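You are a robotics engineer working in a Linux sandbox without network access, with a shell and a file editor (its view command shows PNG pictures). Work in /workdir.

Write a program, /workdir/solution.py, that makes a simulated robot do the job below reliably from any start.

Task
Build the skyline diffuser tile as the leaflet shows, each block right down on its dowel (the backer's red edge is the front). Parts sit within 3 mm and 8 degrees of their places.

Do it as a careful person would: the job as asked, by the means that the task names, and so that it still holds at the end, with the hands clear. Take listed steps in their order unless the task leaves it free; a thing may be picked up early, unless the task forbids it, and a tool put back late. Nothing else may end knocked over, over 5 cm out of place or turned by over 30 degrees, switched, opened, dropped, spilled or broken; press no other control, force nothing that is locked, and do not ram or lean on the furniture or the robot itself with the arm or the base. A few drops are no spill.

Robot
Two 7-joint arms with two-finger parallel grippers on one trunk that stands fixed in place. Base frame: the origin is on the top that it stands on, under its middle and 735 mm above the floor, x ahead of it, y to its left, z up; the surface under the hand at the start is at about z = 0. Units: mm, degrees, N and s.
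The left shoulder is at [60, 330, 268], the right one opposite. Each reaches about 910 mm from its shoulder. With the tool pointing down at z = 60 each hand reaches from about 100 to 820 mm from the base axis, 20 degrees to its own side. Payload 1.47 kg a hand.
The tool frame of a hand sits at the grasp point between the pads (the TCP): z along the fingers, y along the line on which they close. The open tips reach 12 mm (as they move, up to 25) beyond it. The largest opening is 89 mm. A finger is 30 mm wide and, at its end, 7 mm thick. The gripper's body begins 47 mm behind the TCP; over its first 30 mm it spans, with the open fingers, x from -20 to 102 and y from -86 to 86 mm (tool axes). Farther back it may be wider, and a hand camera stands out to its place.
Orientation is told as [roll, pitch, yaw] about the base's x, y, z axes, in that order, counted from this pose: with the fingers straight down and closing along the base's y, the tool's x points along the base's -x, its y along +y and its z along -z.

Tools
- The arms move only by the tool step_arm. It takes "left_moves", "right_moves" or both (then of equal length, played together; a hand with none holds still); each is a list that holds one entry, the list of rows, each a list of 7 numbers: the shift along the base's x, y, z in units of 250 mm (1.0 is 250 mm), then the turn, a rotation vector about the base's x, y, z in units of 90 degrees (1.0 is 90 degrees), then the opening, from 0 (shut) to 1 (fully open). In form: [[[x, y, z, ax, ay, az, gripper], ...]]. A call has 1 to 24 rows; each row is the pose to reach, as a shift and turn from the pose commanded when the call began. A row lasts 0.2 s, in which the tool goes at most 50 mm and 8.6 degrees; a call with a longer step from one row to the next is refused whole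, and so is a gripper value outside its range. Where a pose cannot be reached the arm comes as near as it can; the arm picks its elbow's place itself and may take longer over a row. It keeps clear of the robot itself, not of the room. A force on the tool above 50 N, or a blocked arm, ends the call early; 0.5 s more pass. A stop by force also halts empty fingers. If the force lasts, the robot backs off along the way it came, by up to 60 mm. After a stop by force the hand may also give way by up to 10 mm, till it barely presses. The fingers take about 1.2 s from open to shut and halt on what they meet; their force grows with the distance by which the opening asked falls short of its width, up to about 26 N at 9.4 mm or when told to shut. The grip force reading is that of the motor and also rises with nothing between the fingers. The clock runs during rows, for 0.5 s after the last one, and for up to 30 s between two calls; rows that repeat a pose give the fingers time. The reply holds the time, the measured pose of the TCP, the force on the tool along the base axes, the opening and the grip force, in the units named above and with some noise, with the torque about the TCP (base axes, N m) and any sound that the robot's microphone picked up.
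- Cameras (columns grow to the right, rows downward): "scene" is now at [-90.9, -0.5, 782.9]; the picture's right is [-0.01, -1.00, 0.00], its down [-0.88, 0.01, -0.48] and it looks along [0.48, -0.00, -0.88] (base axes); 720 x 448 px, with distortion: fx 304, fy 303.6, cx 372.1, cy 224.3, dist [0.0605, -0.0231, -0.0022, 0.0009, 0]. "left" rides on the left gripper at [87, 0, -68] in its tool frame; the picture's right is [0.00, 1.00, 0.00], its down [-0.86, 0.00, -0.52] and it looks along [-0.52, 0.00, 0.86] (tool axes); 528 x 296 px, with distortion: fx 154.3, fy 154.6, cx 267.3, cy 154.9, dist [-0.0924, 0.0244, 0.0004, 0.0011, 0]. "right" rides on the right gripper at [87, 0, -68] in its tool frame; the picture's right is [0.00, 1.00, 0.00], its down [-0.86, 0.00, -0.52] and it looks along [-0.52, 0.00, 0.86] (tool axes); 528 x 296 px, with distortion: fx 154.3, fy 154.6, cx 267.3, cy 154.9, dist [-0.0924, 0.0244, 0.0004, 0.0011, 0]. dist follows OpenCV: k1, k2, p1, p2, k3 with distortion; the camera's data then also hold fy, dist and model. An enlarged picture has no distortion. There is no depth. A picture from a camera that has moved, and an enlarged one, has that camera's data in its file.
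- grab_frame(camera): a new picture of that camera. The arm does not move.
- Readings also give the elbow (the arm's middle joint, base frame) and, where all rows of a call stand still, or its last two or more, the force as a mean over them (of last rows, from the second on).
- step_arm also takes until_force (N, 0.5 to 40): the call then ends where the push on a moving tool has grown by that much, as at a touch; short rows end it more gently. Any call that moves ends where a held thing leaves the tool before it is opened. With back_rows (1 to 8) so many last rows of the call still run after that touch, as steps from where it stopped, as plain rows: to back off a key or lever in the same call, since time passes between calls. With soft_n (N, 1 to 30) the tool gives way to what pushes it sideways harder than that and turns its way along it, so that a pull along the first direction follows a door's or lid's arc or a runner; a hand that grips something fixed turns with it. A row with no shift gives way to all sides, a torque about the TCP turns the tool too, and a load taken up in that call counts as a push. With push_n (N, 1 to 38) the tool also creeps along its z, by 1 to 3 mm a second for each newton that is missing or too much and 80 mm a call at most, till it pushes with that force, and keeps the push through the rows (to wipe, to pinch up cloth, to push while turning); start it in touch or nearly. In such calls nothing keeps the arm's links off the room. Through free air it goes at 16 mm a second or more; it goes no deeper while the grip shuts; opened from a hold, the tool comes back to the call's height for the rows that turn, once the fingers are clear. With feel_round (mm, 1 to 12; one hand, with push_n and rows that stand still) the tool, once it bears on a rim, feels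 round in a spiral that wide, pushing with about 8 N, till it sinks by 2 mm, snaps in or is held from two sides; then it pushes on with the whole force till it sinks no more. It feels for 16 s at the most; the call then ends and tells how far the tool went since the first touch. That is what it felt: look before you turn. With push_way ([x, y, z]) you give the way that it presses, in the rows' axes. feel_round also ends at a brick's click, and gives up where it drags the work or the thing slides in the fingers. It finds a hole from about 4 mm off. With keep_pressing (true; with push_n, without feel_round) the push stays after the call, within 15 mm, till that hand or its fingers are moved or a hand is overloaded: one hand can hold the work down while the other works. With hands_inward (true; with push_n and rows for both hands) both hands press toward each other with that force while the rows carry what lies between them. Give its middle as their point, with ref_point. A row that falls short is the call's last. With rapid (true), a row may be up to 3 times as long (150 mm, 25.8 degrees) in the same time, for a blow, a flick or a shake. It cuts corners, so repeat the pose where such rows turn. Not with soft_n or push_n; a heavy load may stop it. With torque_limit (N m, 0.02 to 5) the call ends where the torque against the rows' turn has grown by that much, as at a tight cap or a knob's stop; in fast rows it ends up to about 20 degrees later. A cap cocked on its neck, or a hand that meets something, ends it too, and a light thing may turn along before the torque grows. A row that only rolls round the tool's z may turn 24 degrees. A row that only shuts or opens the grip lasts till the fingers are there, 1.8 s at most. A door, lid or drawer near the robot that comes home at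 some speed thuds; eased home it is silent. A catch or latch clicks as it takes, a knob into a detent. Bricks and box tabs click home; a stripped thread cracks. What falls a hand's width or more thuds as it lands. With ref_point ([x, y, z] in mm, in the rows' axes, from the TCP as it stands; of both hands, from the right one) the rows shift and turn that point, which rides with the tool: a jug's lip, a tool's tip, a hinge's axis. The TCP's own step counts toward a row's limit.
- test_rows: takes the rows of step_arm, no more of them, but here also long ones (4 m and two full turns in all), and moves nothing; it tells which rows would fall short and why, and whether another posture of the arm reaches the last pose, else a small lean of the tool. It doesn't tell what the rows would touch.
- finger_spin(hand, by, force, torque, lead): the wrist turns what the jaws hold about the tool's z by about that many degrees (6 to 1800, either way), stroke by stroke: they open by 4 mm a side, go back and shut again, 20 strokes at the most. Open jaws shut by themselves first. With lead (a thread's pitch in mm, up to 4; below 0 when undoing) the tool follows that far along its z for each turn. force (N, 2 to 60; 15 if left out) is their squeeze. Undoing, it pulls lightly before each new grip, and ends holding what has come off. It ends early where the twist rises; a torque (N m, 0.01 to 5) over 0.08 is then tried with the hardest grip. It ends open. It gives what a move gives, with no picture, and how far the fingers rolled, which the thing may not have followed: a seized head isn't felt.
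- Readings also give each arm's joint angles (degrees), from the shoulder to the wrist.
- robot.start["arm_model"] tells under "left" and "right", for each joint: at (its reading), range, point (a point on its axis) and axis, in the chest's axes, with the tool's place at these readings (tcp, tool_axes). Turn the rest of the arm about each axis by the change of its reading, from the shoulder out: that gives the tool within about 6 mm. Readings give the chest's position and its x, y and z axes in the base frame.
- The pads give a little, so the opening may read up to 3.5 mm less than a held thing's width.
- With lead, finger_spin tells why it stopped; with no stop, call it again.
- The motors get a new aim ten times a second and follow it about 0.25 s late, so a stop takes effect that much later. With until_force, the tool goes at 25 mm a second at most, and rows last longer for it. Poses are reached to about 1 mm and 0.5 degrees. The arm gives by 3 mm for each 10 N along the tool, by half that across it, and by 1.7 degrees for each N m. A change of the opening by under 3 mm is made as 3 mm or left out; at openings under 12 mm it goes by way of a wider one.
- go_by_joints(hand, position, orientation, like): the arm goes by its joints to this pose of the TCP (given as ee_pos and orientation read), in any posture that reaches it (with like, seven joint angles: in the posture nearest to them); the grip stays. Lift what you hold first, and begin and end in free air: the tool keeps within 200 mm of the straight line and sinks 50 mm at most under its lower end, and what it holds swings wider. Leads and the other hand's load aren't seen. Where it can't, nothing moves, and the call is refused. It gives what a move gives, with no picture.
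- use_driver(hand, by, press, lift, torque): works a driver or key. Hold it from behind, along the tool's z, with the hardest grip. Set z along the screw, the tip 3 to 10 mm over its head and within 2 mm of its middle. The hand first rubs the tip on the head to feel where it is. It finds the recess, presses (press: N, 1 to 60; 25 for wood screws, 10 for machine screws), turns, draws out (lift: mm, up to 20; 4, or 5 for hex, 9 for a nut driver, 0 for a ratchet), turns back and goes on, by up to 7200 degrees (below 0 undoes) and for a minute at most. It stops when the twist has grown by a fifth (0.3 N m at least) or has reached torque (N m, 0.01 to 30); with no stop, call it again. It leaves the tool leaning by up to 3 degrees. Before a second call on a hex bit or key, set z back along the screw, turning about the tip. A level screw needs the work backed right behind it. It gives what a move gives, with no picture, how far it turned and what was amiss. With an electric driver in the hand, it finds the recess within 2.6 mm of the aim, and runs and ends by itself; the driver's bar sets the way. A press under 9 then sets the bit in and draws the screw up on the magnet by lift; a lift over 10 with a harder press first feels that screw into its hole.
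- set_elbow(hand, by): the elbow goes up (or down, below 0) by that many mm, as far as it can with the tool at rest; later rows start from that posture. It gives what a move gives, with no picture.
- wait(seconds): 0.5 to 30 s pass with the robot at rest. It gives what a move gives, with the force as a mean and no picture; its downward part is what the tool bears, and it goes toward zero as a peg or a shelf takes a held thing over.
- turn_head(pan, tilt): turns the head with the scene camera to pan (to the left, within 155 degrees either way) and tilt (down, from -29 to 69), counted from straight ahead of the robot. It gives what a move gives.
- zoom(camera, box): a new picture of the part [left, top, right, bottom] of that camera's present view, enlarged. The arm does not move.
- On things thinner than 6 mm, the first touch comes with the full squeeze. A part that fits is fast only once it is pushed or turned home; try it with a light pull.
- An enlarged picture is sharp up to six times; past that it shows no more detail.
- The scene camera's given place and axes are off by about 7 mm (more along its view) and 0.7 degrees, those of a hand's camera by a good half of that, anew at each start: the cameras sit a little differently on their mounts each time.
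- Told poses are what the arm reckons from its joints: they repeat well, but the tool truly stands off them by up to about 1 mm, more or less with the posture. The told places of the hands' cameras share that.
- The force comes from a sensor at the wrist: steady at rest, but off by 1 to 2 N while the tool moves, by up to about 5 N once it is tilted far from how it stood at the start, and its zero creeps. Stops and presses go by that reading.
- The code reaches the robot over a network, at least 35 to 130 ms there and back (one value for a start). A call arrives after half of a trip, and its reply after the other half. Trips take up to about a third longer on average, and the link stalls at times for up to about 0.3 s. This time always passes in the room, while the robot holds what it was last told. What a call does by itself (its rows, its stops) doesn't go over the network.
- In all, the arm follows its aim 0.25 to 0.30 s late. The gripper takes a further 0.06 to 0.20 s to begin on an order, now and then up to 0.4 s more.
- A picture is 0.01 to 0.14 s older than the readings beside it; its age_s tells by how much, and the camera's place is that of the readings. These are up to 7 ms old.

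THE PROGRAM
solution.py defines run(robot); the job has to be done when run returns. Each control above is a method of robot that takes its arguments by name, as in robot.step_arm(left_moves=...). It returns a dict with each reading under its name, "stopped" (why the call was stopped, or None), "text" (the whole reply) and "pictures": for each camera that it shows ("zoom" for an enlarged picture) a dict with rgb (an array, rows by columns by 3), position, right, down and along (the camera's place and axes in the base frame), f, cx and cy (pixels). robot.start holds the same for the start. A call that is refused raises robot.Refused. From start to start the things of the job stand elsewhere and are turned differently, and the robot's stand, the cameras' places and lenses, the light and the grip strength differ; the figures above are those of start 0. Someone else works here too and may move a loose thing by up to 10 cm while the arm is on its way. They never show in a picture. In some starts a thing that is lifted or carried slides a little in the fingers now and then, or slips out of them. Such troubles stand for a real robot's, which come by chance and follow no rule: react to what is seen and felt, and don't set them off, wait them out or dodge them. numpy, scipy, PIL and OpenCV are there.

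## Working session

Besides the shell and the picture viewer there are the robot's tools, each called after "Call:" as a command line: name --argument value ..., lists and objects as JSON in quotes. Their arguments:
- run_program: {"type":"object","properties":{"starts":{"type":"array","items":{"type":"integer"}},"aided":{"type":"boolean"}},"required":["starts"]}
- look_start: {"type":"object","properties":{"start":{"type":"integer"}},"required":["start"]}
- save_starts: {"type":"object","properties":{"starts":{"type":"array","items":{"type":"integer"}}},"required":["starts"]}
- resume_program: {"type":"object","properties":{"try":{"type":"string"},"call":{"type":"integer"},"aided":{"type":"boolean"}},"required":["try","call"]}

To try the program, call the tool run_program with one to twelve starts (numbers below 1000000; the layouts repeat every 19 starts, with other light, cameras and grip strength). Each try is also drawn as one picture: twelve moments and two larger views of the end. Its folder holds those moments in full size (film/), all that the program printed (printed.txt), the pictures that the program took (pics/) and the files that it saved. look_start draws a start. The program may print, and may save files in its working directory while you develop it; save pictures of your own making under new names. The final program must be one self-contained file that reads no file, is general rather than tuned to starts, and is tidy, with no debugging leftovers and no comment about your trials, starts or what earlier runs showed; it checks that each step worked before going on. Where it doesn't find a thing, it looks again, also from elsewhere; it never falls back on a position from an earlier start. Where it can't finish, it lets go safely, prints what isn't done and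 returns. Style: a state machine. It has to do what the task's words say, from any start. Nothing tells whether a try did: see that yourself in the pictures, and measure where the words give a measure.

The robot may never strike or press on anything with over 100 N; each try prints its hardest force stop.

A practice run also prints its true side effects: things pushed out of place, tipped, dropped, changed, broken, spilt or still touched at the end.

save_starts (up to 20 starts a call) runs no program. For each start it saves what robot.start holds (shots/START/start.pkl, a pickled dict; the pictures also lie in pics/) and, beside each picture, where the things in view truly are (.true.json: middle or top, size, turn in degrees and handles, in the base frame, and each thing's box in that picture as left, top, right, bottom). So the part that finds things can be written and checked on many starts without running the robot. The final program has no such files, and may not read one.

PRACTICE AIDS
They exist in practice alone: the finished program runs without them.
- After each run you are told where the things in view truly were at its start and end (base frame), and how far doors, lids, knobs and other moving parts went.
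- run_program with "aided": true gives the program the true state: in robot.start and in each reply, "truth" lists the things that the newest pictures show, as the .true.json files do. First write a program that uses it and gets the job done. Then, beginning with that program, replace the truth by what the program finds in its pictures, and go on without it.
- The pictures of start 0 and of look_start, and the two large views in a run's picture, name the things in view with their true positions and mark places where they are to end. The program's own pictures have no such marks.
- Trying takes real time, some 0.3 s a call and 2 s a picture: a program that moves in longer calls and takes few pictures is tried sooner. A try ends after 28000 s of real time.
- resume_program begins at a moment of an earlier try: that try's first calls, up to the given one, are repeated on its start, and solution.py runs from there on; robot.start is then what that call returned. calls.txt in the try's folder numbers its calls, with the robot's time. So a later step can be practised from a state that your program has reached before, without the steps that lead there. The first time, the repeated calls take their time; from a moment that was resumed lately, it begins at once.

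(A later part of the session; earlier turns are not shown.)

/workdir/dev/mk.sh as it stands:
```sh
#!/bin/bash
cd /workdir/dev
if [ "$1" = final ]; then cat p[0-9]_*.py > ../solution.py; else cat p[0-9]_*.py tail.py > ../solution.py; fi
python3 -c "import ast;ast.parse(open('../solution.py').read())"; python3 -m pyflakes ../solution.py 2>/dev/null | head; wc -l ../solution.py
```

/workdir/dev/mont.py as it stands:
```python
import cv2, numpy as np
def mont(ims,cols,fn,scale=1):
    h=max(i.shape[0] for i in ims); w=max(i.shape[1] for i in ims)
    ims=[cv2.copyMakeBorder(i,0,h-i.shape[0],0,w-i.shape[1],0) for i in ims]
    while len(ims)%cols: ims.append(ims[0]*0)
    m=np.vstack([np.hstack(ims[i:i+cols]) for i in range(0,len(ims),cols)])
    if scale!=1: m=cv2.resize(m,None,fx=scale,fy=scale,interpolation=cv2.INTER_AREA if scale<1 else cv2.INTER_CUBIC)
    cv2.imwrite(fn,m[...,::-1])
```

```bash
cd /workdir/dev && cat p5_bench.py p6_plan.py
```

```text
# ---------------------------------------------------------------- what is known of the table

TABLE = box_between((-500, -1500, -100), (1500, 1500, 0))
TRUNK = [Pillar(Pose.level(0, 0, 30), (110, 110, 60)), box_between((-60, -25, 0), (28, 25, 300))]


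def area_round(point, reach):
    return point[0] - reach, point[0] + reach, point[1] - reach, point[1] + reach


def area_corners(area, height=0.0):
    return lattice(area[:2], area[2:], (0, height))


def apart(a, b):
    return np.linalg.norm((a.pose.p - b.pose.p)[:2])


class Bench:
    """The backer, the leaflet with its plan, the blocks that are set and those that are still loose."""

    def __init__(self, arms):
        self.robot_parts = TRUNK + [Pillar(Pose.level(*arm.shoulder[:2], 165), (130, 130, 330)) for arm in arms]
        self.backer = self.leaflet = self.plan = None
        self.placed, self.loose, self.fallen_kinds = {}, [], set()

    @property
    def fixed(self):
        stand = replace(self.leaflet, pose=self.leaflet.pose.nudged([45, 0, 0, 0, 0, 0])).grown((50, 5, 5))
        return [self.backer, stand, *self.robot_parts, *self.placed.values()]

    def obstacles(self, *but):
        return self.fixed + [block for block in self.loose if block not in but]

    def open_cells(self, kind):
        return [cell for cell in CELLS if self.plan[cell] == kind and cell not in self.placed]

    def seats(self, kind):
        return [seated(self.backer, cell, kind) for cell in self.open_cells(kind)]

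    def cell_under(self, block):
        """The cell that a block stands on; None if it is elsewhere."""
        return next((cell for cell in CELLS if apart(seated(self.backer, cell, 0), block) < 10), None)

    @property
    def step(self):
        """The kind of block that the leaflet asks for now; None when the tile is full."""
        return next((kind for kind in range(4) if self.open_cells(kind)), None)

    def missing(self, kind):
        return len(self.open_cells(kind)) - sum(block.kind == kind for block in self.loose)

    def update(self, view, area):
        """Take in what a view shows of the loose blocks within area (x0, x1, y0, y1); returns those it shows."""
        spots = lattice(np.arange(area[0], area[1], 3), np.arange(area[2], area[3], 3), [0])
        known = [block for block in self.loose
                 if area[0] < block.pose.p[0] < area[1] and area[2] < block.pose.p[1] < area[3]]
        found = [block for block, score in find_blocks(view, spots, self.fixed, known, self.fallen_kinds)
                 if score > 0.72 or any(old.kind == block.kind and overlap(old, block) for old in known)]
        unseen = [old for old in self.loose if not any(overlap(old, block) for block in found)]
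        gone = [old for old in unseen if old in known and colour_share(view, old) < 0.5
                and view.sees(old.faces(view.eye), self.fixed + found).mean() > 0.8]
        self.loose = found + [old for old in unseen if old not in gone]
        return found

    def free_spots(self, block, away_from=()):
        """A few places for the block on open table, the best first."""
        x, y = self.backer.pose.p[:2]
        spots = lattice(np.arange(170, x + 140, 25), np.arange(y - 350, y + 351, 25), [10])
        room = np.min([box.distance(spots) for box in self.obstacles(block)]
                      + [box.distance(spots) - 50 for box in away_from] + [self.backer.distance(spots) - 15]
                      + [box.distance(spots) - 150 for box in self.robot_parts[-2:]], axis=0)
        merit = np.minimum(room, 90) - np.linalg.norm(spots - block.pose.p, axis=1) / 10
        best = [n for n in np.argsort(-merit) if room[n] > 45][:20:4]
        return [Box.block(block.kind, Pose.level(*spots[n, :2], LENGTHS[block.kind] / 2)) for n in best]


# ---------------------------------------------------------------- planning a pick and its placing

LOOK_Z = 200.0  # of the TCP while the hand looks at a block from above
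CARRY_Z = PLATE_Z + max(LENGTHS) + 14  # of a carried block's lowest point
RELEASE_OPENING = SIDE + 7
ELBOW_ROOM = 480.0  # to the left of the backer's middle, where the table meets a wall


@dataclass(frozen=True, eq=False)
class Grasp:
    pose: Pose  # of the tool in the block's axes
    opening: float
    cost: float


@dataclass(frozen=True, eq=False)
class Move:
    """One block's way from where it is to its goal."""
    arm: Arm
    twist: float
    block: Box
    grasp: Grasp
    goal: Box
    cost: float

    @property
    def tool(self):
        return self.block.pose @ self.grasp.pose


@functools.lru_cache
def grasps(kind):
    """Grips across the block near its upper end: upright or leaning, deep or shallow; the best first."""
    found = []
    for lean, depth, opening in itertools.product((0, 15, -15, 30, -30, 45, -45), (21, 14, 9), (52, 45)):
        if depth < LENGTHS[kind] - 8:
            R = turn("y", lean) @ DOWN
            pads = UP * (LENGTHS[kind] / 2 - depth + 10)
            cost = (abs(lean) + 21 - depth + 52 - opening) / 5
            found.append(Grasp(Pose(pads - (FINGERTIP - 10) * R[:, 2], R), opening, cost))
    return sorted(found, key=lambda grasp: grasp.cost)


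def clearance(points, obstacles, enough=12.0):
    """The least distance of the points from the obstacles, up to what is enough."""
    low, high = points.min(0) - enough, points.max(0) + enough
    for box in obstacles:
        if (box.corners.min(0) < high).all() and (box.corners.max(0) > low).all():
            enough = min(enough, box.distance(points).min())
    return enough


def quarter_turns(block):
    return [replace(block, pose=block.pose.nudged([0, 0, 0, 0, 0, yaw])) for yaw in (0, 90, 180, 270)]


def squared(held):
    """A block in the tool frame once the closing pads have centred it and turned it flat against them."""
    flat = Rotation.align_vectors([[0, 1, 0]], [held.pose.R[:, 1]])[0].as_matrix() @ held.pose.R
    return replace(held, pose=Pose(held.pose.p * [1, 0, 1], flat))


def points_down(tool):
    return tool.R[2, 2] < -0.6 and abs(tool.R[2, 1]) < 0.5


class Planner:
    def __init__(self, bench, arms):
        self.bench, self.arms = bench, arms
        self.failures = []  # (arm, twist, tool pose) of grips that did not work out

    def has_failed(self, arm, twist, tool):
        return any(arm is other and twist == forearm and np.linalg.norm(tool.p - pose.p) < 15
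                   and np.linalg.norm(turn_between(tool.R, pose.R)) < 8 for other, forearm, pose in self.failures)

    def follow(self, arm, joints, poses):
        """The joint angles after straight moves through the poses; None if the arm would bind or hit something."""
        for pose in along(poses, 60, 20):
            joints = arm.chain.solve(pose, joints)
            if not arm.chain.within_limits(joints):
                return None
            limbs = arm.chain.limbs(joints)
            if limbs[0, 1] > self.bench.backer.pose.p[1] + ELBOW_ROOM or np.hypot(*limbs.T[:2]).min() < 110:
                return None
        return joints

    def awkwardness(self, arm, tool, joints):
        """Grows as the hand or the elbow reaches out of the work area, and as the arm is stretched or folded."""
        middle = self.bench.backer.pose.p
        hand, elbow = tool @ hand_points(SIDE)[::7] - middle, arm.chain.limbs(joints)[0] - middle
        beyond = [np.abs(hand[:, 1]).max() - 430, hand[:, 0].max() - 250, 2 * (elbow[1] - ELBOW_ROOM + 40),
                  2 * (90 - joints[3]), 4 * (joints[3] - 163), -arm.side * tool.p[1] / 4]
        return np.maximum(beyond, 0).sum() / 15

    def route(self, arm, joints, held, start, end, obstacles):
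        """Tool poses that lift a held block (in the tool frame), take it across and end over `end`; or None."""
        load = np.vstack([hand_points(SIDE)[::7], held.skin(20)])
        hang = max(pose.p[2] - (pose @ load)[:, 2].min() for pose in [start, *along([start, end], 1000, 10)])
        halfway = start.toward(end, 0.5).R
        for corner in ([], [Pose(np.r_[end.p[0], start.p[1:]], halfway)], [Pose(np.r_[start.p[0], end.p[1:]], halfway)]):
            route = [pose.at_height(CARRY_Z + hang) for pose in (start, *corner, end)]
            if (self.follow(arm, joints, [start, *route, end]) is not None
                    and all(clearance(pose @ load, obstacles) > 8 for pose in along(route, 25, 8))):
                return route

    def best_goal(self, arm, joints, held, start, goals, obstacles):
        """The goal that the held block is brought to most easily, with its route and its cost; or None."""
        ends = [(goal, goal.pose @ held.pose.inverse) for spot in goals for goal in quarter_turns(spot)]
        ends = [(np.linalg.norm(turn_between(start.R, end.R)) / 90 + np.linalg.norm(end.p - start.p) / 200, goal, end)
                for goal, end in ends if points_down(end)]
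        for cost, goal, end in sorted(ends, key=lambda entry: entry[0]):
            if clearance(end @ hand_points(RELEASE_OPENING), [TABLE, *obstacles]) > 1.5:
                route = self.route(arm, joints, held, start, end, obstacles)
                if route:
                    return goal, route, cost

    def postures(self, tool, like):
        """Each arm and twist with which the tool can come down on this pose, and the joint angles there."""
        for arm, twist in itertools.product(self.arms, (0, 150, -150)):
            if like and (arm is not like.arm or twist != like.twist):
                continue
            if self.has_failed(arm, twist, tool) or (twist and np.linalg.norm((tool.p - arm.shoulder)[:2]) > 220):
                continue
            above = tool.at_height(LOOK_Z)
            joints = arm.posture(above, twist)
            joints = None if joints is None else self.follow(arm, joints, [above, tool])
            if joints is not None:
                yield arm, twist, joints

    def move(self, block, goals, like=None, without=None):
        """The easiest way of taking a block to one of the goals, or None; with `like`, from nearly the same side."""
        obstacles, best = self.bench.obstacles(block, without), None
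        for grasp, turned in itertools.product(grasps(block.kind), quarter_turns(block)):
            tool = turned.pose @ grasp.pose
            if best and grasp.cost >= best.cost - 2:
                break
            if not points_down(tool) or (like and np.linalg.norm(turn_between(tool.R, like.tool.R)) > 20):
                continue
            gap = clearance(tool @ hand_points(grasp.opening), obstacles)
            if gap < 3 or clearance(tool @ hand_points(SIDE), [TABLE]) < 3:
                continue
            for arm, twist, joints in self.postures(tool, like):
                cost = grasp.cost + abs(twist) / 15 + (12 - gap) ** 2 / 12 + self.awkwardness(arm, tool, joints)
                if not best or cost < best.cost - 1:
                    found = self.best_goal(arm, joints, replace(turned, pose=grasp.pose.inverse), tool, goals, obstacles)
                    if found and (not best or cost + found[2] < best.cost):
                        best = Move(arm, twist, turned, grasp, found[0], cost + found[2])
        return best

    def make_room(self, wanted):
        """A move that takes away a neighbour which keeps the hands from the wanted block."""
        bench = self.bench
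        goals = bench.seats(wanted.kind) + bench.free_spots(wanted)
        for block in sorted(bench.loose, key=lambda block: apart(block, wanted)):
            if 0 < apart(block, wanted) < 150 and self.move(wanted, goals, without=block):
                move = self.move(block, bench.free_spots(block, [wanted]))
                if move:
                    return move

    def next_move(self, busy_arm):
        """A block of the present step goes to its seat; failing that, it or a neighbour goes to open table."""
        bench = self.bench
        blocks = [block for block in bench.loose if block.kind == bench.step]
        direct = filter(None, (self.move(block, bench.seats(block.kind)) for block in blocks if block.upright))
        move = min(direct, key=lambda move: move.cost + 2 * (move.arm is not busy_arm), default=None)
        for block in blocks:
            move = move or self.move(block, bench.free_spots(block)) or self.make_room(block)
        return move
```

```bash
cd /workdir/dev && cat p7_job.py; cat lib.py calls.py
```

```text
# ---------------------------------------------------------------- the job

class State(enum.Enum):
    FIND_TILE = enum.auto()
    CALIBRATE = enum.auto()
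    SURVEY = enum.auto()
    CHOOSE = enum.auto()
    APPROACH = enum.auto()
    GRIP = enum.auto()
    CARRY = enum.auto()
    AIM = enum.auto()
    LOWER = enum.auto()
    RELEASE = enum.auto()
    LOST = enum.auto()
    INSPECT = enum.auto()
    GIVE_UP = enum.auto()
    DONE = enum.auto()


class Job:
    """Each state is the method of its name, which returns the next state."""

    def __init__(self, robot):
        self.link = Link(robot)
        self.arms = [Arm(self.link, "left"), Arm(self.link, "right")]
        self.bench = Bench(self.arms)
        self.planner = Planner(self.bench, self.arms)
        self.scene_error = np.zeros(6)
        self.move = None  # the move under way
        self.held = None  # its block in the tool frame
        self.seat = None  # the tool pose at which that block is right down
        self.nudge = np.zeros(3)
        self.touches = 0
        self.problem = ""

    def run(self):
        state = State.FIND_TILE
        for _ in range(600):
            state = getattr(self, state.name.lower())()
            if state is State.DONE:
                return
        self.problem = "too many attempts"
        self.give_up()

    def stop(self, problem):
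        self.problem = problem
        return State.GIVE_UP

    # ---- helpers

    def park(self, arm):
        if arm.is_at(arm.home):
            return True
        if arm.pose.p[2] < LOOK_Z - 25:
            arm.move(arm.commanded.at_height(LOOK_Z))
        return arm.travel(arm.home)

    def scene_picture(self, points):
        return self.link.zoom("scene", camera_pose(self.link.start["pictures"]["scene"]), points)

    def views_of_the_middle(self):
        yield View(self.scene_picture(lattice((130, 560), (-330, 330), (0,)).tolist() + [[600, 0, 270]]))
        for arm, x, y in itertools.product(self.arms, (330, 400), (0, 120)):
            if arm.travel(tool_down(x, arm.side * y, 330, 0)):
                view = arm.view(lattice((x - 200, x + 230), (-270, 270), (0,)))
                self.park(arm)
                yield view

    def note_failure(self):
        self.planner.failures.append((self.move.arm, self.move.twist, self.move.tool))

    # ---- states

    def find_tile(self):
        bench = self.bench
        if not all(self.park(arm) for arm in self.arms):
            return self.stop("the hands could not be moved out of the way")
        for view in self.views_of_the_middle():
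            bench.backer = bench.backer or find_backer(view)
            if not bench.plan:
                bench.leaflet, bench.plan = find_leaflet(view) or (None, None)
            if bench.backer and bench.plan:
                return State.CALIBRATE
        return self.stop("the leaflet could not be read" if bench.backer else "the backer was not found")

    def calibrate(self):
        """Each hand looks at the backer from several sides, which tells how its camera sits."""
        bench, rough = self.bench, self.bench.backer
        for arm in self.arms:
            for _ in range(3):
                pictures = []
                for yaw, aside, z in ((0, 50, 180), (0, -50, 180), (90, 50, 240), (90, -50, 180), (180, 0, 180)):
                    spot = Pose.level(*bench.backer.pose.p, arm.side * yaw) @ [40, aside, 0]
                    if arm.travel(tool_down(*spot[:2], z, arm.side * yaw)):
                        pictures.append(arm.picture(bench.backer.grown((20, 20, 0)).corners))
                backer, arm.mount_error, support = calibrate(pictures, bench.backer) if pictures else (None, None, 0)
                if support > 0.75 and len(pictures) > 2:
                    break
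            else:
                return self.stop(f"the {arm.name} hand's camera does not make out the backer")
            bench.backer = arm.backer = backer
            self.park(arm)
        picture = self.scene_picture(bench.backer.grown((120, 160, 0)).corners)
        rough = find_backer(View(picture)) or rough
        shift = np.r_[(bench.backer.pose.p - rough.pose.p) @ camera_pose(picture).R, 0, 0, 0]
        self.scene_error = fit_backer([View(picture, shift)], bench.backer, (0.01, 0.01, 0.01), (7, 0.7), (3, 3, 2))[1]
        bench.leaflet = replace(bench.leaflet, pose=bench.leaflet.pose.shifted(bench.backer.pose.p - rough.pose.p))
        return State.SURVEY

    def survey(self):
        """Find the loose blocks with the scene camera; look with the hands where some are missing."""
        bench = self.bench
        for arm in self.arms:
            self.park(arm)
        for area in ((0, 620, -50, 520), (0, 620, -520, 50)):
            near, far = sorted(area[2:], key=abs)
            points = [[0, near, 0], [0, 0.8 * far, 0], [600, far, 100], [600, near, 100]]
            bench.update(View(self.scene_picture(points), self.scene_error), area)
        for arm, (x, y) in itertools.product(self.arms, ((260, 120), (330, 370), (500, 280))):
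            if bench.step is None or bench.missing(bench.step) <= 0:
                break
            self.park(self.arms[arm is self.arms[0]])
            if arm.travel(tool_down(x, arm.side * y, 280, 0)):
                area = area_round(arm.pose.p - [30, 0, 0], 170)
                bench.update(arm.view(area_corners(area, 60)), area)
        return State.CHOOSE

    def choose(self):
        kind = self.bench.step
        if kind is None:
            return State.INSPECT
        if not any(block.kind == kind for block in self.bench.loose):
            return self.stop(f"no more {KINDS[kind]} blocks were found")
        self.move = self.planner.next_move(self.move and self.move.arm)
        return State.APPROACH if self.move else self.stop(f"a {KINDS[kind]} block is out of the hands' reach")

    def approach(self):
        """Go over the block and look at it and its neighbours anew."""
        bench, move, arm = self.bench, self.move, self.move.arm
        self.park(self.arms[arm is self.arms[0]])
        if not arm.travel(move.tool.at_height(LOOK_Z), move.twist):
            self.note_failure()
            return State.CHOOSE
        area = area_round(move.block.pose.p, 125)
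        found = bench.update(arm.view(area_corners(area_round(move.block.pose.p, 105), 60)), area)
        block = next((block for block in found if block.kind == move.block.kind and overlap(block, move.block)), None)
        if block is None:
            self.note_failure()
            return State.SURVEY if bench.missing(move.block.kind) > 0 else State.CHOOSE
        goals = bench.seats(block.kind) if bench.cell_under(move.goal) else [move.goal]
        again = self.planner.move(block, goals, like=move)
        if again is None:
            return State.CHOOSE
        self.move = again
        bench.loose[bench.loose.index(block)] = again.block
        return State.GRIP

    def grip(self):
        bench, move, arm = self.bench, self.move, self.move.arm
        if not arm.can_follow([move.tool.at_height(LOOK_Z), move.tool]):
            self.note_failure()
            return State.CHOOSE
        arm.opening = move.grasp.opening
        over = move.tool.at_height(max(move.tool.p[2] + 30, max(LENGTHS) + FINGERTIP + 20))
        if arm.move(move.tool.at_height(LOOK_Z), over) and arm.move(move.tool, step=5.0, until_force=6):
            block, score = rate_block(arm.view(move.block.grown(15).corners), move.block, (4, 2, 1), bench.obstacles(move.block))
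            if score > 0.4 and np.linalg.norm(block.pose.p - move.block.pose.p) < 5:
                arm.set_opening(0)
                if arm.holds_block:
                    bench.loose.remove(move.block)
                    self.held = block.carried(arm.pose.inverse)
                    self.held = squared(self.held)
                    return State.CARRY
                arm.set_opening(move.grasp.opening)
        self.note_failure()
        arm.move(arm.commanded.at_height(LOOK_Z))
        return State.APPROACH

    def carry(self):
        bench, move, arm = self.bench, self.move, self.move.arm
        end = move.goal.pose @ self.held.pose.inverse
        route = self.planner.route(arm, arm.read("joint angles"), self.held, arm.commanded, end, bench.obstacles())
        if not route:
            return self.stop("no route")
        arm.rise(10, step=5.0)
        if not arm.move(*route) or not arm.holds_block:
            return State.LOST
        self.nudge, self.touches = np.zeros(3), 0
        return State.AIM

    def aim(self):
        """Hold the block just over what lies below, and see how it sits in the hand and over the tile."""
        bench, move, arm = self.bench, self.move, self.move.arm
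        near = [block.top for block in bench.placed.values() if np.linalg.norm((block.pose.p - move.goal.pose.p)[:2]) < 60]
        rise = UP * (max([DOWEL_TOP_Z, *near]) + 10 - move.goal.bottom)
        arm.move((move.goal.pose @ self.held.pose.inverse).shifted(rise))
        if not arm.holds_block:
            return State.LOST
        block = self.held.carried(arm.pose)
        view = arm.view(np.vstack([block.grown(10).corners, area_corners(area_round(move.goal.pose.p, 55), 20)]))
        block, support = fit_held(view, block)
        self.held = block.carried(arm.pose.inverse)
        goal = move.goal.pose
        if bench.cell_under(move.goal):
            view.covers.append(block.grown(1.5))
            placed = [seated(arm.backer, at, bench.plan[at]) for at in bench.placed]
            tile, share = fit_tile(view, arm.backer, placed)
            goal = (tile if share > 0.5 else arm.backer).pose @ bench.backer.pose.inverse @ goal
        tool = goal @ self.held.pose.inverse
        if np.linalg.norm(turn_between(arm.pose.R, tool.R)) > 0.6:
            arm.move(tool.shifted(rise))
        foot = [0, 0, 10 - self.held.half[2]]
        self.seat = Pose(goal @ foot - arm.pose.R @ (self.held.pose @ foot), arm.commanded.R)
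        arm.move(self.seat.shifted(rise - UP * 4))
        return State.LOWER

    def lower(self):
        """Lower the block till it is right down; where it catches, let it give way or move it off the catch."""
        arm = self.move.arm
        for _ in range(8):
            free = arm.move(arm.commanded.at_height(self.seat.p[2] - 5), step=2.5, until_force=4)
            if not arm.holds_block or free:
                break
            caught = arm.pose.p[2] - self.seat.p[2]
            if caught < 3:
                return State.RELEASE
            arm.press(9)
            height = arm.pose.p[2] - self.seat.p[2]
            if height < 2 and arm.holds_block:
                return State.RELEASE
            if height > caught - 3:
                away = -unit(arm.contact_offset(self.held.carried(arm.pose).bottom))
                arm.rise(5, step=2.5)
                arm.move(arm.commanded.shifted(0.9 * away))
        if not arm.holds_block:
            return State.LOST
        self.touches += 1
        if self.touches > 3:
            return self.stop("a block does not go down on its dowel")
        arm.rise(10, step=2.5)
        return State.AIM

    def release(self):
        bench, move, arm = self.bench, self.move, self.move.arm
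        arm.set_opening(RELEASE_OPENING)
        arm.rise(30, step=8.0)
        arm.move(arm.commanded.at_height(LOOK_Z))
        cell, self.held = bench.cell_under(move.goal), None
        if cell:
            bench.placed[cell] = seated(bench.backer, cell, move.goal.kind)
        else:
            bench.loose.append(move.goal)
        return State.CHOOSE

    def lost(self):
        arm = self.move.arm
        self.bench.fallen_kinds.add(self.held.kind)
        self.held = None
        arm.set_opening(RELEASE_OPENING)
        return State.SURVEY

    def inspect(self):
        for arm in self.arms:
            self.park(arm)
        return State.DONE

    def give_up(self):
        print("Not finished:", self.problem)
        return State.DONE


def run(robot):
    Job(robot).run()
import os,glob,pickle,json,time
D=os.path.dirname(os.path.abspath(__file__))
exec(''.join(open(f).read() for f in sorted(glob.glob(D+'/p[0-9]_*.py'))))
from mont import mont
np.set_printoptions(suppress=True,precision=2,linewidth=180)
def truth(start):
    T=json.load(open(f'{D}/../shots/{start%19}/pics/000_scene.true.json'))['things']
    return [Box.block(int(round(t['size'][2]/25.4))-1,Pose.level(*t['centre'][:2],t['size'][2]/2,t['yaw'])) for t in T]
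def draw(im,view,box,col=(255,0,0),k=1):
    c=((view.project(box.corners)+.5)*k-.5)*16
    for i in range(8):
        for b in (1,2,4):
            if not i&b: cv2.line(im,tuple(c[i].astype(int)),tuple(c[i|b].astype(int)),col,1,cv2.LINE_AA,4)
class Shot: pass
def shots(run):
    """the zooms of a run with the program's state at the time"""
    L=pickle.load(open(f'{D}/../runs/{run}/log.pkl','rb')); F=sorted(glob.glob(f'{D}/../runs/{run}/pics/*_zoom.png')); out=[]; st=''; n=0
    for e in L:
        if e['t']=='state': st=e['name']
        if e['t']!='zoom': continue
        s=Shot(); s.state=st; s.call=e['call']; s.cam=e['kw']['camera']; s.file=F[n]; n+=1
        s.pic=dict(e['pic'],rgb=cv2.imread(s.file)[...,::-1].copy()); z=pickle.loads(e['state']); s.z=z; s.truth=e['r'].get('truth')
        s.loose=[Box.block(k,Pose(p,R)) for k,p,R in z['loose']]; s.placed=z['placed']
        s.held=z['held'] and Box.block(z['held'][0],Pose(*z['held'][1:])); s.backer=z['backer'] and backer_at(*z['backer']); s.leaflet=z['leaflet'] and Box(Pose(*z['leaflet']),SHEET)
        if s.cam=='scene': s.err=z['se']; s.covers=[]
        else:
            s.err=z['me'][s.cam]; s.tool=Pose(np.array(z['rd'][s.cam+'_ee_pos']),turn('xyz',z['rd'][s.cam+'_orientation'])@DOWN)
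            s.covers=[p.carried(s.tool).grown(1.0) for p in fingers(z['rd'][s.cam+'_gripper_width'])]
        s.view=lambda s=s:View(s.pic,s.err,s.covers); out.append(s)
    return out
PLAN=dict(zip(CELLS,['BGOP'.index(c) for c in 'OBPGPGOBBOGPGPBO']))
import sys,pickle,numpy as np
np.set_printoptions(suppress=True,precision=1,linewidth=200)
L=pickle.load(open(sys.argv[1]+'/log.pkl','rb')); a,b=int(sys.argv[2]),int(sys.argv[3]); h='left'
for e in L:
    if not a<=e['call']<=b: continue
    if e['t']=='state': print('--',e['name']); continue
    kw,r=e['kw'],e['r']
    h=kw.get('hand') or ('left' if 'left_moves' in kw else 'right' if 'right_moves' in kw else h)
    if e['t'] in('zoom','test_rows'): print(e['call'],e['t'],kw.get('camera',''),kw.get('box','')); continue
    rows=kw.get(h+'_moves',[[[0]*7]])[0]; l=np.array(rows[-1])
    print(e['call'],f"{r['time']:.1f}",e['t'][:4],h[0],len(rows),l[:3]*250,l[3:6]*90,round(l[6]*89),'|',np.array(r[h+'_ee_pos']),np.array(r[h+'_orientation']),'F',np.array(r[h+'_wrist_force']),'T',np.array(r[h+'_torque'])*1000,'w',r[h+'_gripper_width'],(r['stopped'] or '')[:int(sys.argv[4]) if len(sys.argv)>4 else 70], ('el %s'%np.array(r[h+'_elbow']).round()) if len(sys.argv)>5 else '')
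```

```bash
cd /workdir/dev && ./mk.sh && ls ../runs && ls
```

```text
1383 ../solution.py
002_start0
002_start4
003_start0
004_start0
005_start25
005_start28
005_start29
007_start29
008_start7
009_start7
010_start7
011_start7
base.py
base2.py
calls.py
e1.py
e2.py
exp.sh
kin.py
lib.py
m1.py
m2.py
m3.py
m4.py
m5.py
m6.py
m7.py
mk.sh
mont.py
p0.npy
p1_geo.py
p2_see.py
p3_leaflet.py
p4_arm.py
p5_bench.py
p6_plan.py
p7_job.py
so.py
t1.py
t10.py
t2.py
t3.py
t4.py
t5.py
t6.py
t7.py
t8.py
t9.py
tail.py
```

Call:
run_program --starts '[7]' --aided true

```text
start 7: the program ran to its end; ended at 541 s after 301 calls; force stops 0; side effects: none; picture: runs/012_start7/film.png
truly, at the start (base frame, mm): three-inch tile block middle [418.0, 256.0, 38.0], turned -103.0 degrees; one-inch tile block middle [250.0, 202.0, 13.0], turned -97.0 degrees; four-inch tile block middle [574.0, 205.0, 51.0], turned -91.0 degrees; two-inch tile block middle [202.0, 284.0, 25.0], turned -51.0 degrees; four-inch tile block middle [412.0, -238.0, 51.0], turned -100.0 degrees; two-inch tile block middle [193.0, -223.0, 25.0], turned -70.0 degrees; three-inch tile block middle [299.0, -237.0, 38.0], turned -72.0 degrees; one-inch tile block middle [192.0, -16.0, 13.0], turned -143.0 degrees; one-inch tile block middle [366.0, 164.0, 13.0], turned -116.0 degrees; three-inch tile block middle [370.0, 343.0, 38.0], turned -120.0 degrees; two-inch tile block middle [430.0, 187.0, 25.0], turned -105.0 degrees; four-inch tile block middle [563.0, 295.0, 51.0], turned -107.0 degrees; two-inch tile block middle [405.0, -138.0, 25.0], turned -102.0 degrees; four-inch tile block middle [397.0, -306.0, 51.0], turned -69.0 degrees; one-inch tile block middle [221.0, -133.0, 13.0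], turned -82.0 degrees; three-inch tile block middle [236.0, -301.0, 38.0], turned -86.0 degrees
truly, at the end (base frame, mm): three-inch tile block middle [405.0, 61.0, 50.0], turned -96.0 degrees; one-inch tile block middle [327.0, 70.0, 25.0], turned -97.0 degrees; four-inch tile block middle [284.0, 36.0, 63.0], turned -96.0 degrees; two-inch tile block middle [288.0, 75.0, 37.0], turned -7.0 degrees; four-inch tile block middle [313.0, -46.0, 63.0], turned -96.0 degrees; two-inch tile block middle [318.0, -7.0, 37.0], turned -96.0 degrees; three-inch tile block middle [275.0, -41.0, 50.0], turned -96.0 degrees; one-inch tile block middle [279.0, -3.0, 25.0], turned 174.0 degrees; one-inch tile block middle [399.0, 23.0, 25.0], turned -96.0 degrees; three-inch tile block middle [323.0, 31.0, 50.0], turned -97.0 degrees; two-inch tile block middle [361.0, 27.0, 37.0], turned -97.0 degrees; four-inch tile block middle [366.0, 66.0, 63.0], turned 173.0 degrees; two-inch tile block middle [391.0, -55.0, 37.0], turned -97.0 degrees; four-inch tile block middle [396.0, -16.0, 63.0], turned -96.0 degrees; one-inch tile block middle [352.0, -51.0, 25.0], turned -97.0 degrees; three-inch tile block middle [356.0, -12.0, 50.0], turned -96.0 degrees
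placed 16 real 421
```

```bash
cd /workdir && cut -c1-330 runs/012_start7/trace.txt
```

```text
3 t4 cpu0.1 find_tile->CALIBRATE OBPGPGOBBOGPGPBO [555.1 -70.9 132.5]
26 t37 cpu0.7 calibrate->SURVEY [338.8  10.5] -6.65 [-3.4 -3.9 -2.7 -0.6  0.1  0.3] [338.8  10.2] -6.54 [-2.1  3.  -0.8 -0.2 -0.2 -0.1]
28 t37 cpu2.1 survey->CHOOSE  miss[0, 0, 0, 0]
28 t37 cpu0.2 choose->APPROACH right k0 [191.1 -16.2  12.7] up1.0 tilt0 g1.4 c2.3 -> (3, 2)
30 t42 cpu0.3 approach->GRIP right k0 [192.  -16.3  12.7] up1.0 tilt0 g1.4 c2.3 -> (3, 2) miss[0, 0, 0, 0]
40 t60 cpu0.0 aim->LOWER held [ 1.1 -0.2 -0.1] [-0. -0.  0.] ['s0.71', 'tile[ 0.3 -0.1] -0.08 s0.85']
41 t62 cpu0.0 lower->RELEASE off [0.1 0.  0.1] rot[0.  0.  0.1] []
44 t67 cpu0.2 choose->APPROACH right k0 [249.5 203.1  12.7] up1.0 tilt0 g1.4 c5.6 -> (2, 0)
46 t74 cpu0.5 approach->GRIP right k0 [249.9 202.   12.7] up1.0 tilt0 g1.4 c5.5 -> (2, 0) miss[0, 0, 0, 0]
56 t90 cpu0.0 aim->LOWER held [ 0.3 -0.2 -0.1] [ 0.  -0.1  0. ] ['s0.86', 'tile[ 0.3 -0.7] 0.01 s0.98']
57 t93 cpu0.0 lower->RELEASE off [0.2 0.5 0.2] rot[ 0.1 -0.  -0.3] []
60 t98 cpu0.1 choose->APPROACH left k0 [365.7 163.   12.7] up1.0 tilt0 g1.4 c3.2 -> (0, 1)
63 t106 cpu0.5 approach->GRIP left k0 [365.6 163.5  12.7] up1.0 tilt0 g1.4 c4.3 -> (0, 1) miss[0, 0, 0, 0]
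73 t124 cpu0.0 aim->LOWER held [1.3 0.  0.2] [ 0.   0.1 -0. ] ['s1.00', 'tile[-0.6  0.5] 0.02 s0.81']
74 t126 cpu0.0 lower->RELEASE off [ 0.8 -0.1  0.3] rot[ 0.2 -0.1 -0.1] []
77 t132 cpu0.1 choose->APPROACH left k0 [ 220.3 -133.4   12.7] up1.0 tilt0 g1.4 c4.6 -> (1, 3)
79 t134 cpu0.4 approach->GRIP left k0 [ 221.  -132.7   12.7] up1.0 tilt0 g1.4 c4.5 -> (1, 3) miss[0, 0, 0, 0]
89 t150 cpu0.1 aim->LOWER held [-0.   0.1  0.1] [ 0.   0.1 -0. ] ['s1.00', 'tile[0. 0.] -0.03 s0.70']
91 t155 cpu0.0 lower->RELEASE off [ 0.7 -0.3  0.2] rot[-0.1  0.1  0. ] ['[ 0.4  0.2 11.4]>[ 0.7 -0.3  0.2] F[-0.1 -0.3  6.7] c[-8.4 16.5]']
94 t160 cpu0.6 choose->APPROACH left k1 [429.3 186.9  25.4] up1.0 tilt0 g0.0 c1.0 -> (1, 1)
96 t162 cpu0.4 approach->GRIP left k1 [429.4 187.   25.4] up1.0 tilt0 g0.0 c1.0 -> (1, 1) miss[0, 0, 0, 0]
106 t178 cpu0.0 aim->LOWER held [ 1.3  0.  -0.2] [ 0.  -0.1  0. ] ['s1.00', 'tile[-0.1 -0.4] 0.06 s0.90']
107 t182 cpu0.0 lower->RELEASE off [ 0.3  0.1 -0.1] rot[-0.   0.  -0.2] []
110 t186 cpu0.6 choose->APPROACH right k1 [ 404.9 -138.6   25.4] up1.0 tilt0 g0.0 c0.5 -> (0, 3)
113 t192 cpu0.4 approach->GRIP right k1 [ 405.  -138.    25.4] up1.0 tilt0 g0.0 c0.5 -> (0, 3) miss[0, 0, 0, 0]
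123 t207 cpu0.1 aim->LOWER held [ 0.5 -0.1 -0.3] [-0.   0.1  0. ] ['s0.89', 'tile[0. 0.] -0.01 s0.99']
124 t211 cpu0.0 lower->RELEASE off [ 0.2  0.3 -0.1] rot[-0.1  0.  -0.1] []
127 t216 cpu0.6 choose->APPROACH right k1 [201.  284.   25.4] up1.0 tilt0 g0.0 c7.0 -> (3, 0)
129 t221 cpu0.3 approach->GRIP right k1 [201.8 283.6  25.4] up1.0 tilt0 g0.0 c6.9 -> (3, 0) miss[0, 0, 0, 0]
139 t237 cpu0.0 aim->LOWER held [ 1.   0.1 -0. ] [ 0.  0. -0.] ['s0.96', 'tile[ 0.4 -1. ] -0.20 s0.83']
140 t241 cpu0.0 lower->RELEASE off [0.1 0.7 0.2] rot[ 0.   0.1 -0.3] []
143 t245 cpu0.3 choose->APPROACH left k1 [ 192.8 -223.1   25.4] up1.0 tilt0 g0.0 c5.3 -> (2, 2)
146 t254 cpu0.4 approach->GRIP left k1 [ 193.3 -222.6   25.4] up1.0 tilt0 g0.0 c5.3 -> (2, 2) miss[0, 0, 0, 0]
156 t270 cpu0.1 aim->LOWER held [ 0.5  0.  -0.1] [ 0.  0. -0.] ['s1.00', 'tile[ 0.5 -0.5] 0.03 s0.91']
158 t276 cpu0.0 lower->RELEASE off [ 0.5 -0.1  0.1] rot[0.1 0.2 0.2] []
161 t281 cpu0.6 choose->APPROACH left k2 [417.2 255.9  38.1] up1.0 tilt0 g0.0 c1.0 -> (0, 0)
163 t284 cpu0.5 approach->GRIP left k2 [417.3 255.8  38.1] up1.0 tilt0 g0.0 c1.0 -> (0, 0) miss[0, 0, 0, 0]
173 t299 cpu0.1 aim->LOWER held [ 0.3 -0.   0.3] [ 0.  -0.1  0. ] ['s1.00', 'tile[ 0.1 -0.7] -0.15 s0.87']
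175 t306 cpu0.0 lower->RELEASE off [-0.1 -0.1  0.3] rot[-0.2  0.  -0.1] []
178 t310 cpu0.6 choose->APPROACH left k2 [369.9 344.2  38.1] up1.0 tilt0 g0.0 c1.8 -> (2, 1)
180 t313 cpu0.4 approach->GRIP left k2 [370.1 343.6  38.1] up1.0 tilt0 g0.0 c1.8 -> (2, 1) miss[0, 0, 0, 0]
190 t328 cpu0.1 aim->LOWER held [0.3 0.  0.3] [ 0.   0.3 -0. ] ['s1.00', 'tile[ 0.7 -0.4] 0.10 s0.95']
192 t335 cpu0.0 lower->RELEASE off [ 0.3 -0.3  0.4] rot[-0.   0.  -0.1] []
195 t340 cpu0.6 choose->APPROACH right k2 [ 299.4 -237.3   38.1] up1.0 tilt0 g0.0 c3.2 -> (3, 3)
198 t344 cpu0.7 approach->GRIP right k2 [ 298.8 -237.6   38.1] up1.0 tilt0 g0.0 c3.2 -> (3, 3) miss[0, 0, 0, 0]
208 t359 cpu0.1 aim->LOWER held [ 0.9 -0.1  0.4] [0. 0. 0.] ['s1.00', 'tile[ 0.8 -0.5] 0.12 s0.88']
210 t366 cpu0.0 lower->RELEASE off [0.1 0.6 0.2] rot[-0.1  0.1  0.1] []
213 t371 cpu0.5 choose->APPROACH right k2 [ 235.3 -301.5   38.1] up1.0 tilt15 g3.0 c6.9 -> (1, 2)
215 t373 cpu0.3 approach->GRIP right k2 [ 235.7 -301.1   38.1] up1.0 tilt15 g3.0 c6.8 -> (1, 2) miss[0, 0, 0, 0]
225 t389 cpu0.1 aim->LOWER held [-0.5  0.1 -0. ] [ 0.  -0.1 -0. ] ['s0.68', 'tile[ 0.3 -0. ] -0.12 s0.89']
227 t398 cpu0.0 lower->RELEASE off [0.1 0.2 0.3] rot[-0.   0.   0.1] []
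230 t402 cpu0.4 choose->APPROACH right k3 [ 412.4 -238.4   50.8] up1.0 tilt0 g0.0 c1.1 -> (2, 3)
232 t405 cpu0.5 approach->GRIP right k3 [ 412.2 -238.7   50.8] up1.0 tilt0 g0.0 c1.1 -> (2, 3) miss[0, 0, 0, 0]
242 t419 cpu0.1 aim->LOWER held [ 0.2 -0.1  0.2] [0.  0.2 0. ] ['s0.89', 'tile[0.8 0.1] -0.18 s0.90']
244 t427 cpu0.0 lower->RELEASE off [-0.  -0.1  0.1] rot[-0.   0.   0.1] []
247 t432 cpu0.4 choose->APPROACH right k3 [ 397.5 -307.    50.8] up1.0 tilt0 g0.0 c1.8 -> (0, 2)
249 t435 cpu0.3 approach->GRIP right k3 [ 397.6 -306.5   50.8] up1.0 tilt0 g0.0 c1.8 -> (0, 2) miss[0, 0, 0, 0]
259 t449 cpu0.1 aim->LOWER held [-0.3 -0.1  0.2] [0.  0.1 0. ] ['s0.93', 'tile[0.2 0.2] -0.10 s0.94']
261 t458 cpu0.0 lower->RELEASE off [0.4 0.3 0.4] rot[ 0.1 -0.1  0.2] []
264 t462 cpu0.3 choose->APPROACH left k3 [564.1 296.4  50.8] up1.0 tilt0 g0.0 c4.4 -> (1, 0)
267 t475 cpu0.4 approach->GRIP left k3 [562.  295.2  50.8] up1.0 tilt0 g0.0 c4.3 -> (1, 0) miss[0, 0, 0, 0]
277 t490 cpu0.1 aim->LOWER held [ 1.2  0.  -0.1] [ 0.1 -0.  -0. ] ['s0.71', 'tile[-0.  -1.1] -0.11 s0.86']
280 t500 cpu0.0 lower->RELEASE off [ 0.5 -0.4 -0.1] rot[-0.1  0.3  0. ] ['[ 0.1 -0.3 11.6]>[ 0.5 -0.4 -0.1] F[-0.5 -0.9  7.9] c[-11.1  14.5]']
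283 t504 cpu0.1 choose->APPROACH left k3 [572.7 204.3  50.8] up1.0 tilt0 g0.0 c5.9 -> (3, 1)
285 t507 cpu0.4 approach->GRIP left k3 [572.9 204.9  50.8] up1.0 tilt0 g0.0 c5.9 -> (3, 1) miss[0, 0, 0, 0]
295 t522 cpu0.1 aim->LOWER held [0.2 0.1 0.1] [ 0.   0.1 -0. ] ['s0.93', 'tile[ 0.7 -0.7] -0.13 s0.86']
297 t531 cpu0.0 lower->RELEASE off [ 0.2 -0.2  0.1] rot[-0.1  0.1  0. ] []
300 t536 cpu0.0 choose->INSPECT left k3 [572.9 204.9  50.8] up1.0 tilt0 g0.0 c5.9 -> (3, 1)
301 t541 cpu0.0 inspect->DONE 
```

View /workdir/runs/012_start7/film.png

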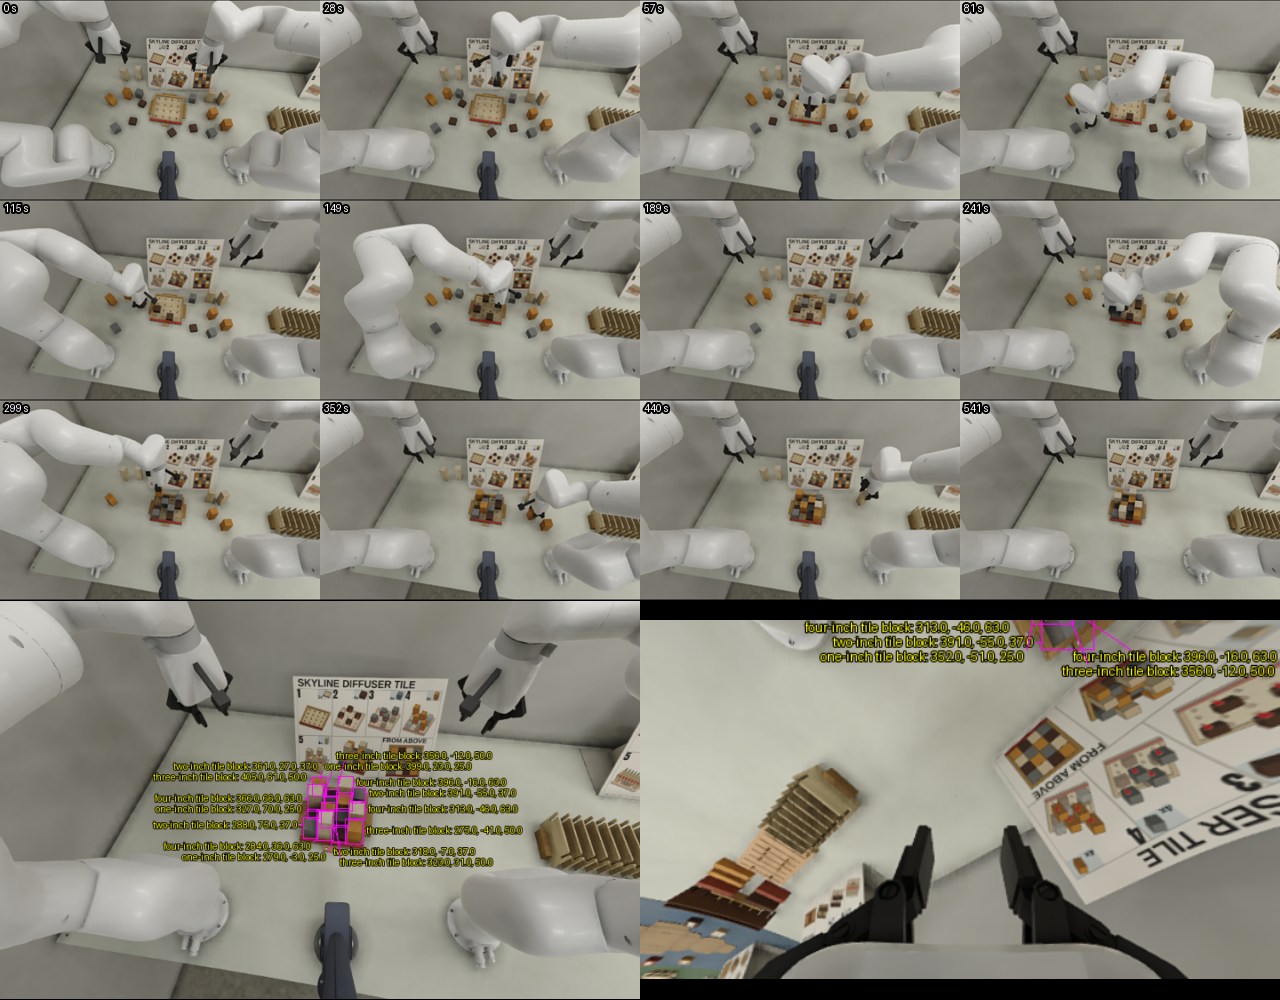

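```bash
cd /workdir && ls runs/012_start7 runs/012_start7/film; head -c 600 runs/012_start7/printed.txt; tail -3 runs/012_start7/calls.txt
```

```text
runs/012_start7:
calls.txt
film
film.png
log.pkl
pics
printed.txt
solution.py
trace.txt

runs/012_start7/film:
00_0s.png
01_28s.png
02_57s.png
03_81s.png
04_115s.png
05_149s.png
06_189s.png
07_241s.png
08_299s.png
09_352s.png
10_440s.png
11_541s.png
placed 16 real 421
299 534.2 s step_arm
300 535.5 s step_arm
301 541.4 s go_by_joints
```

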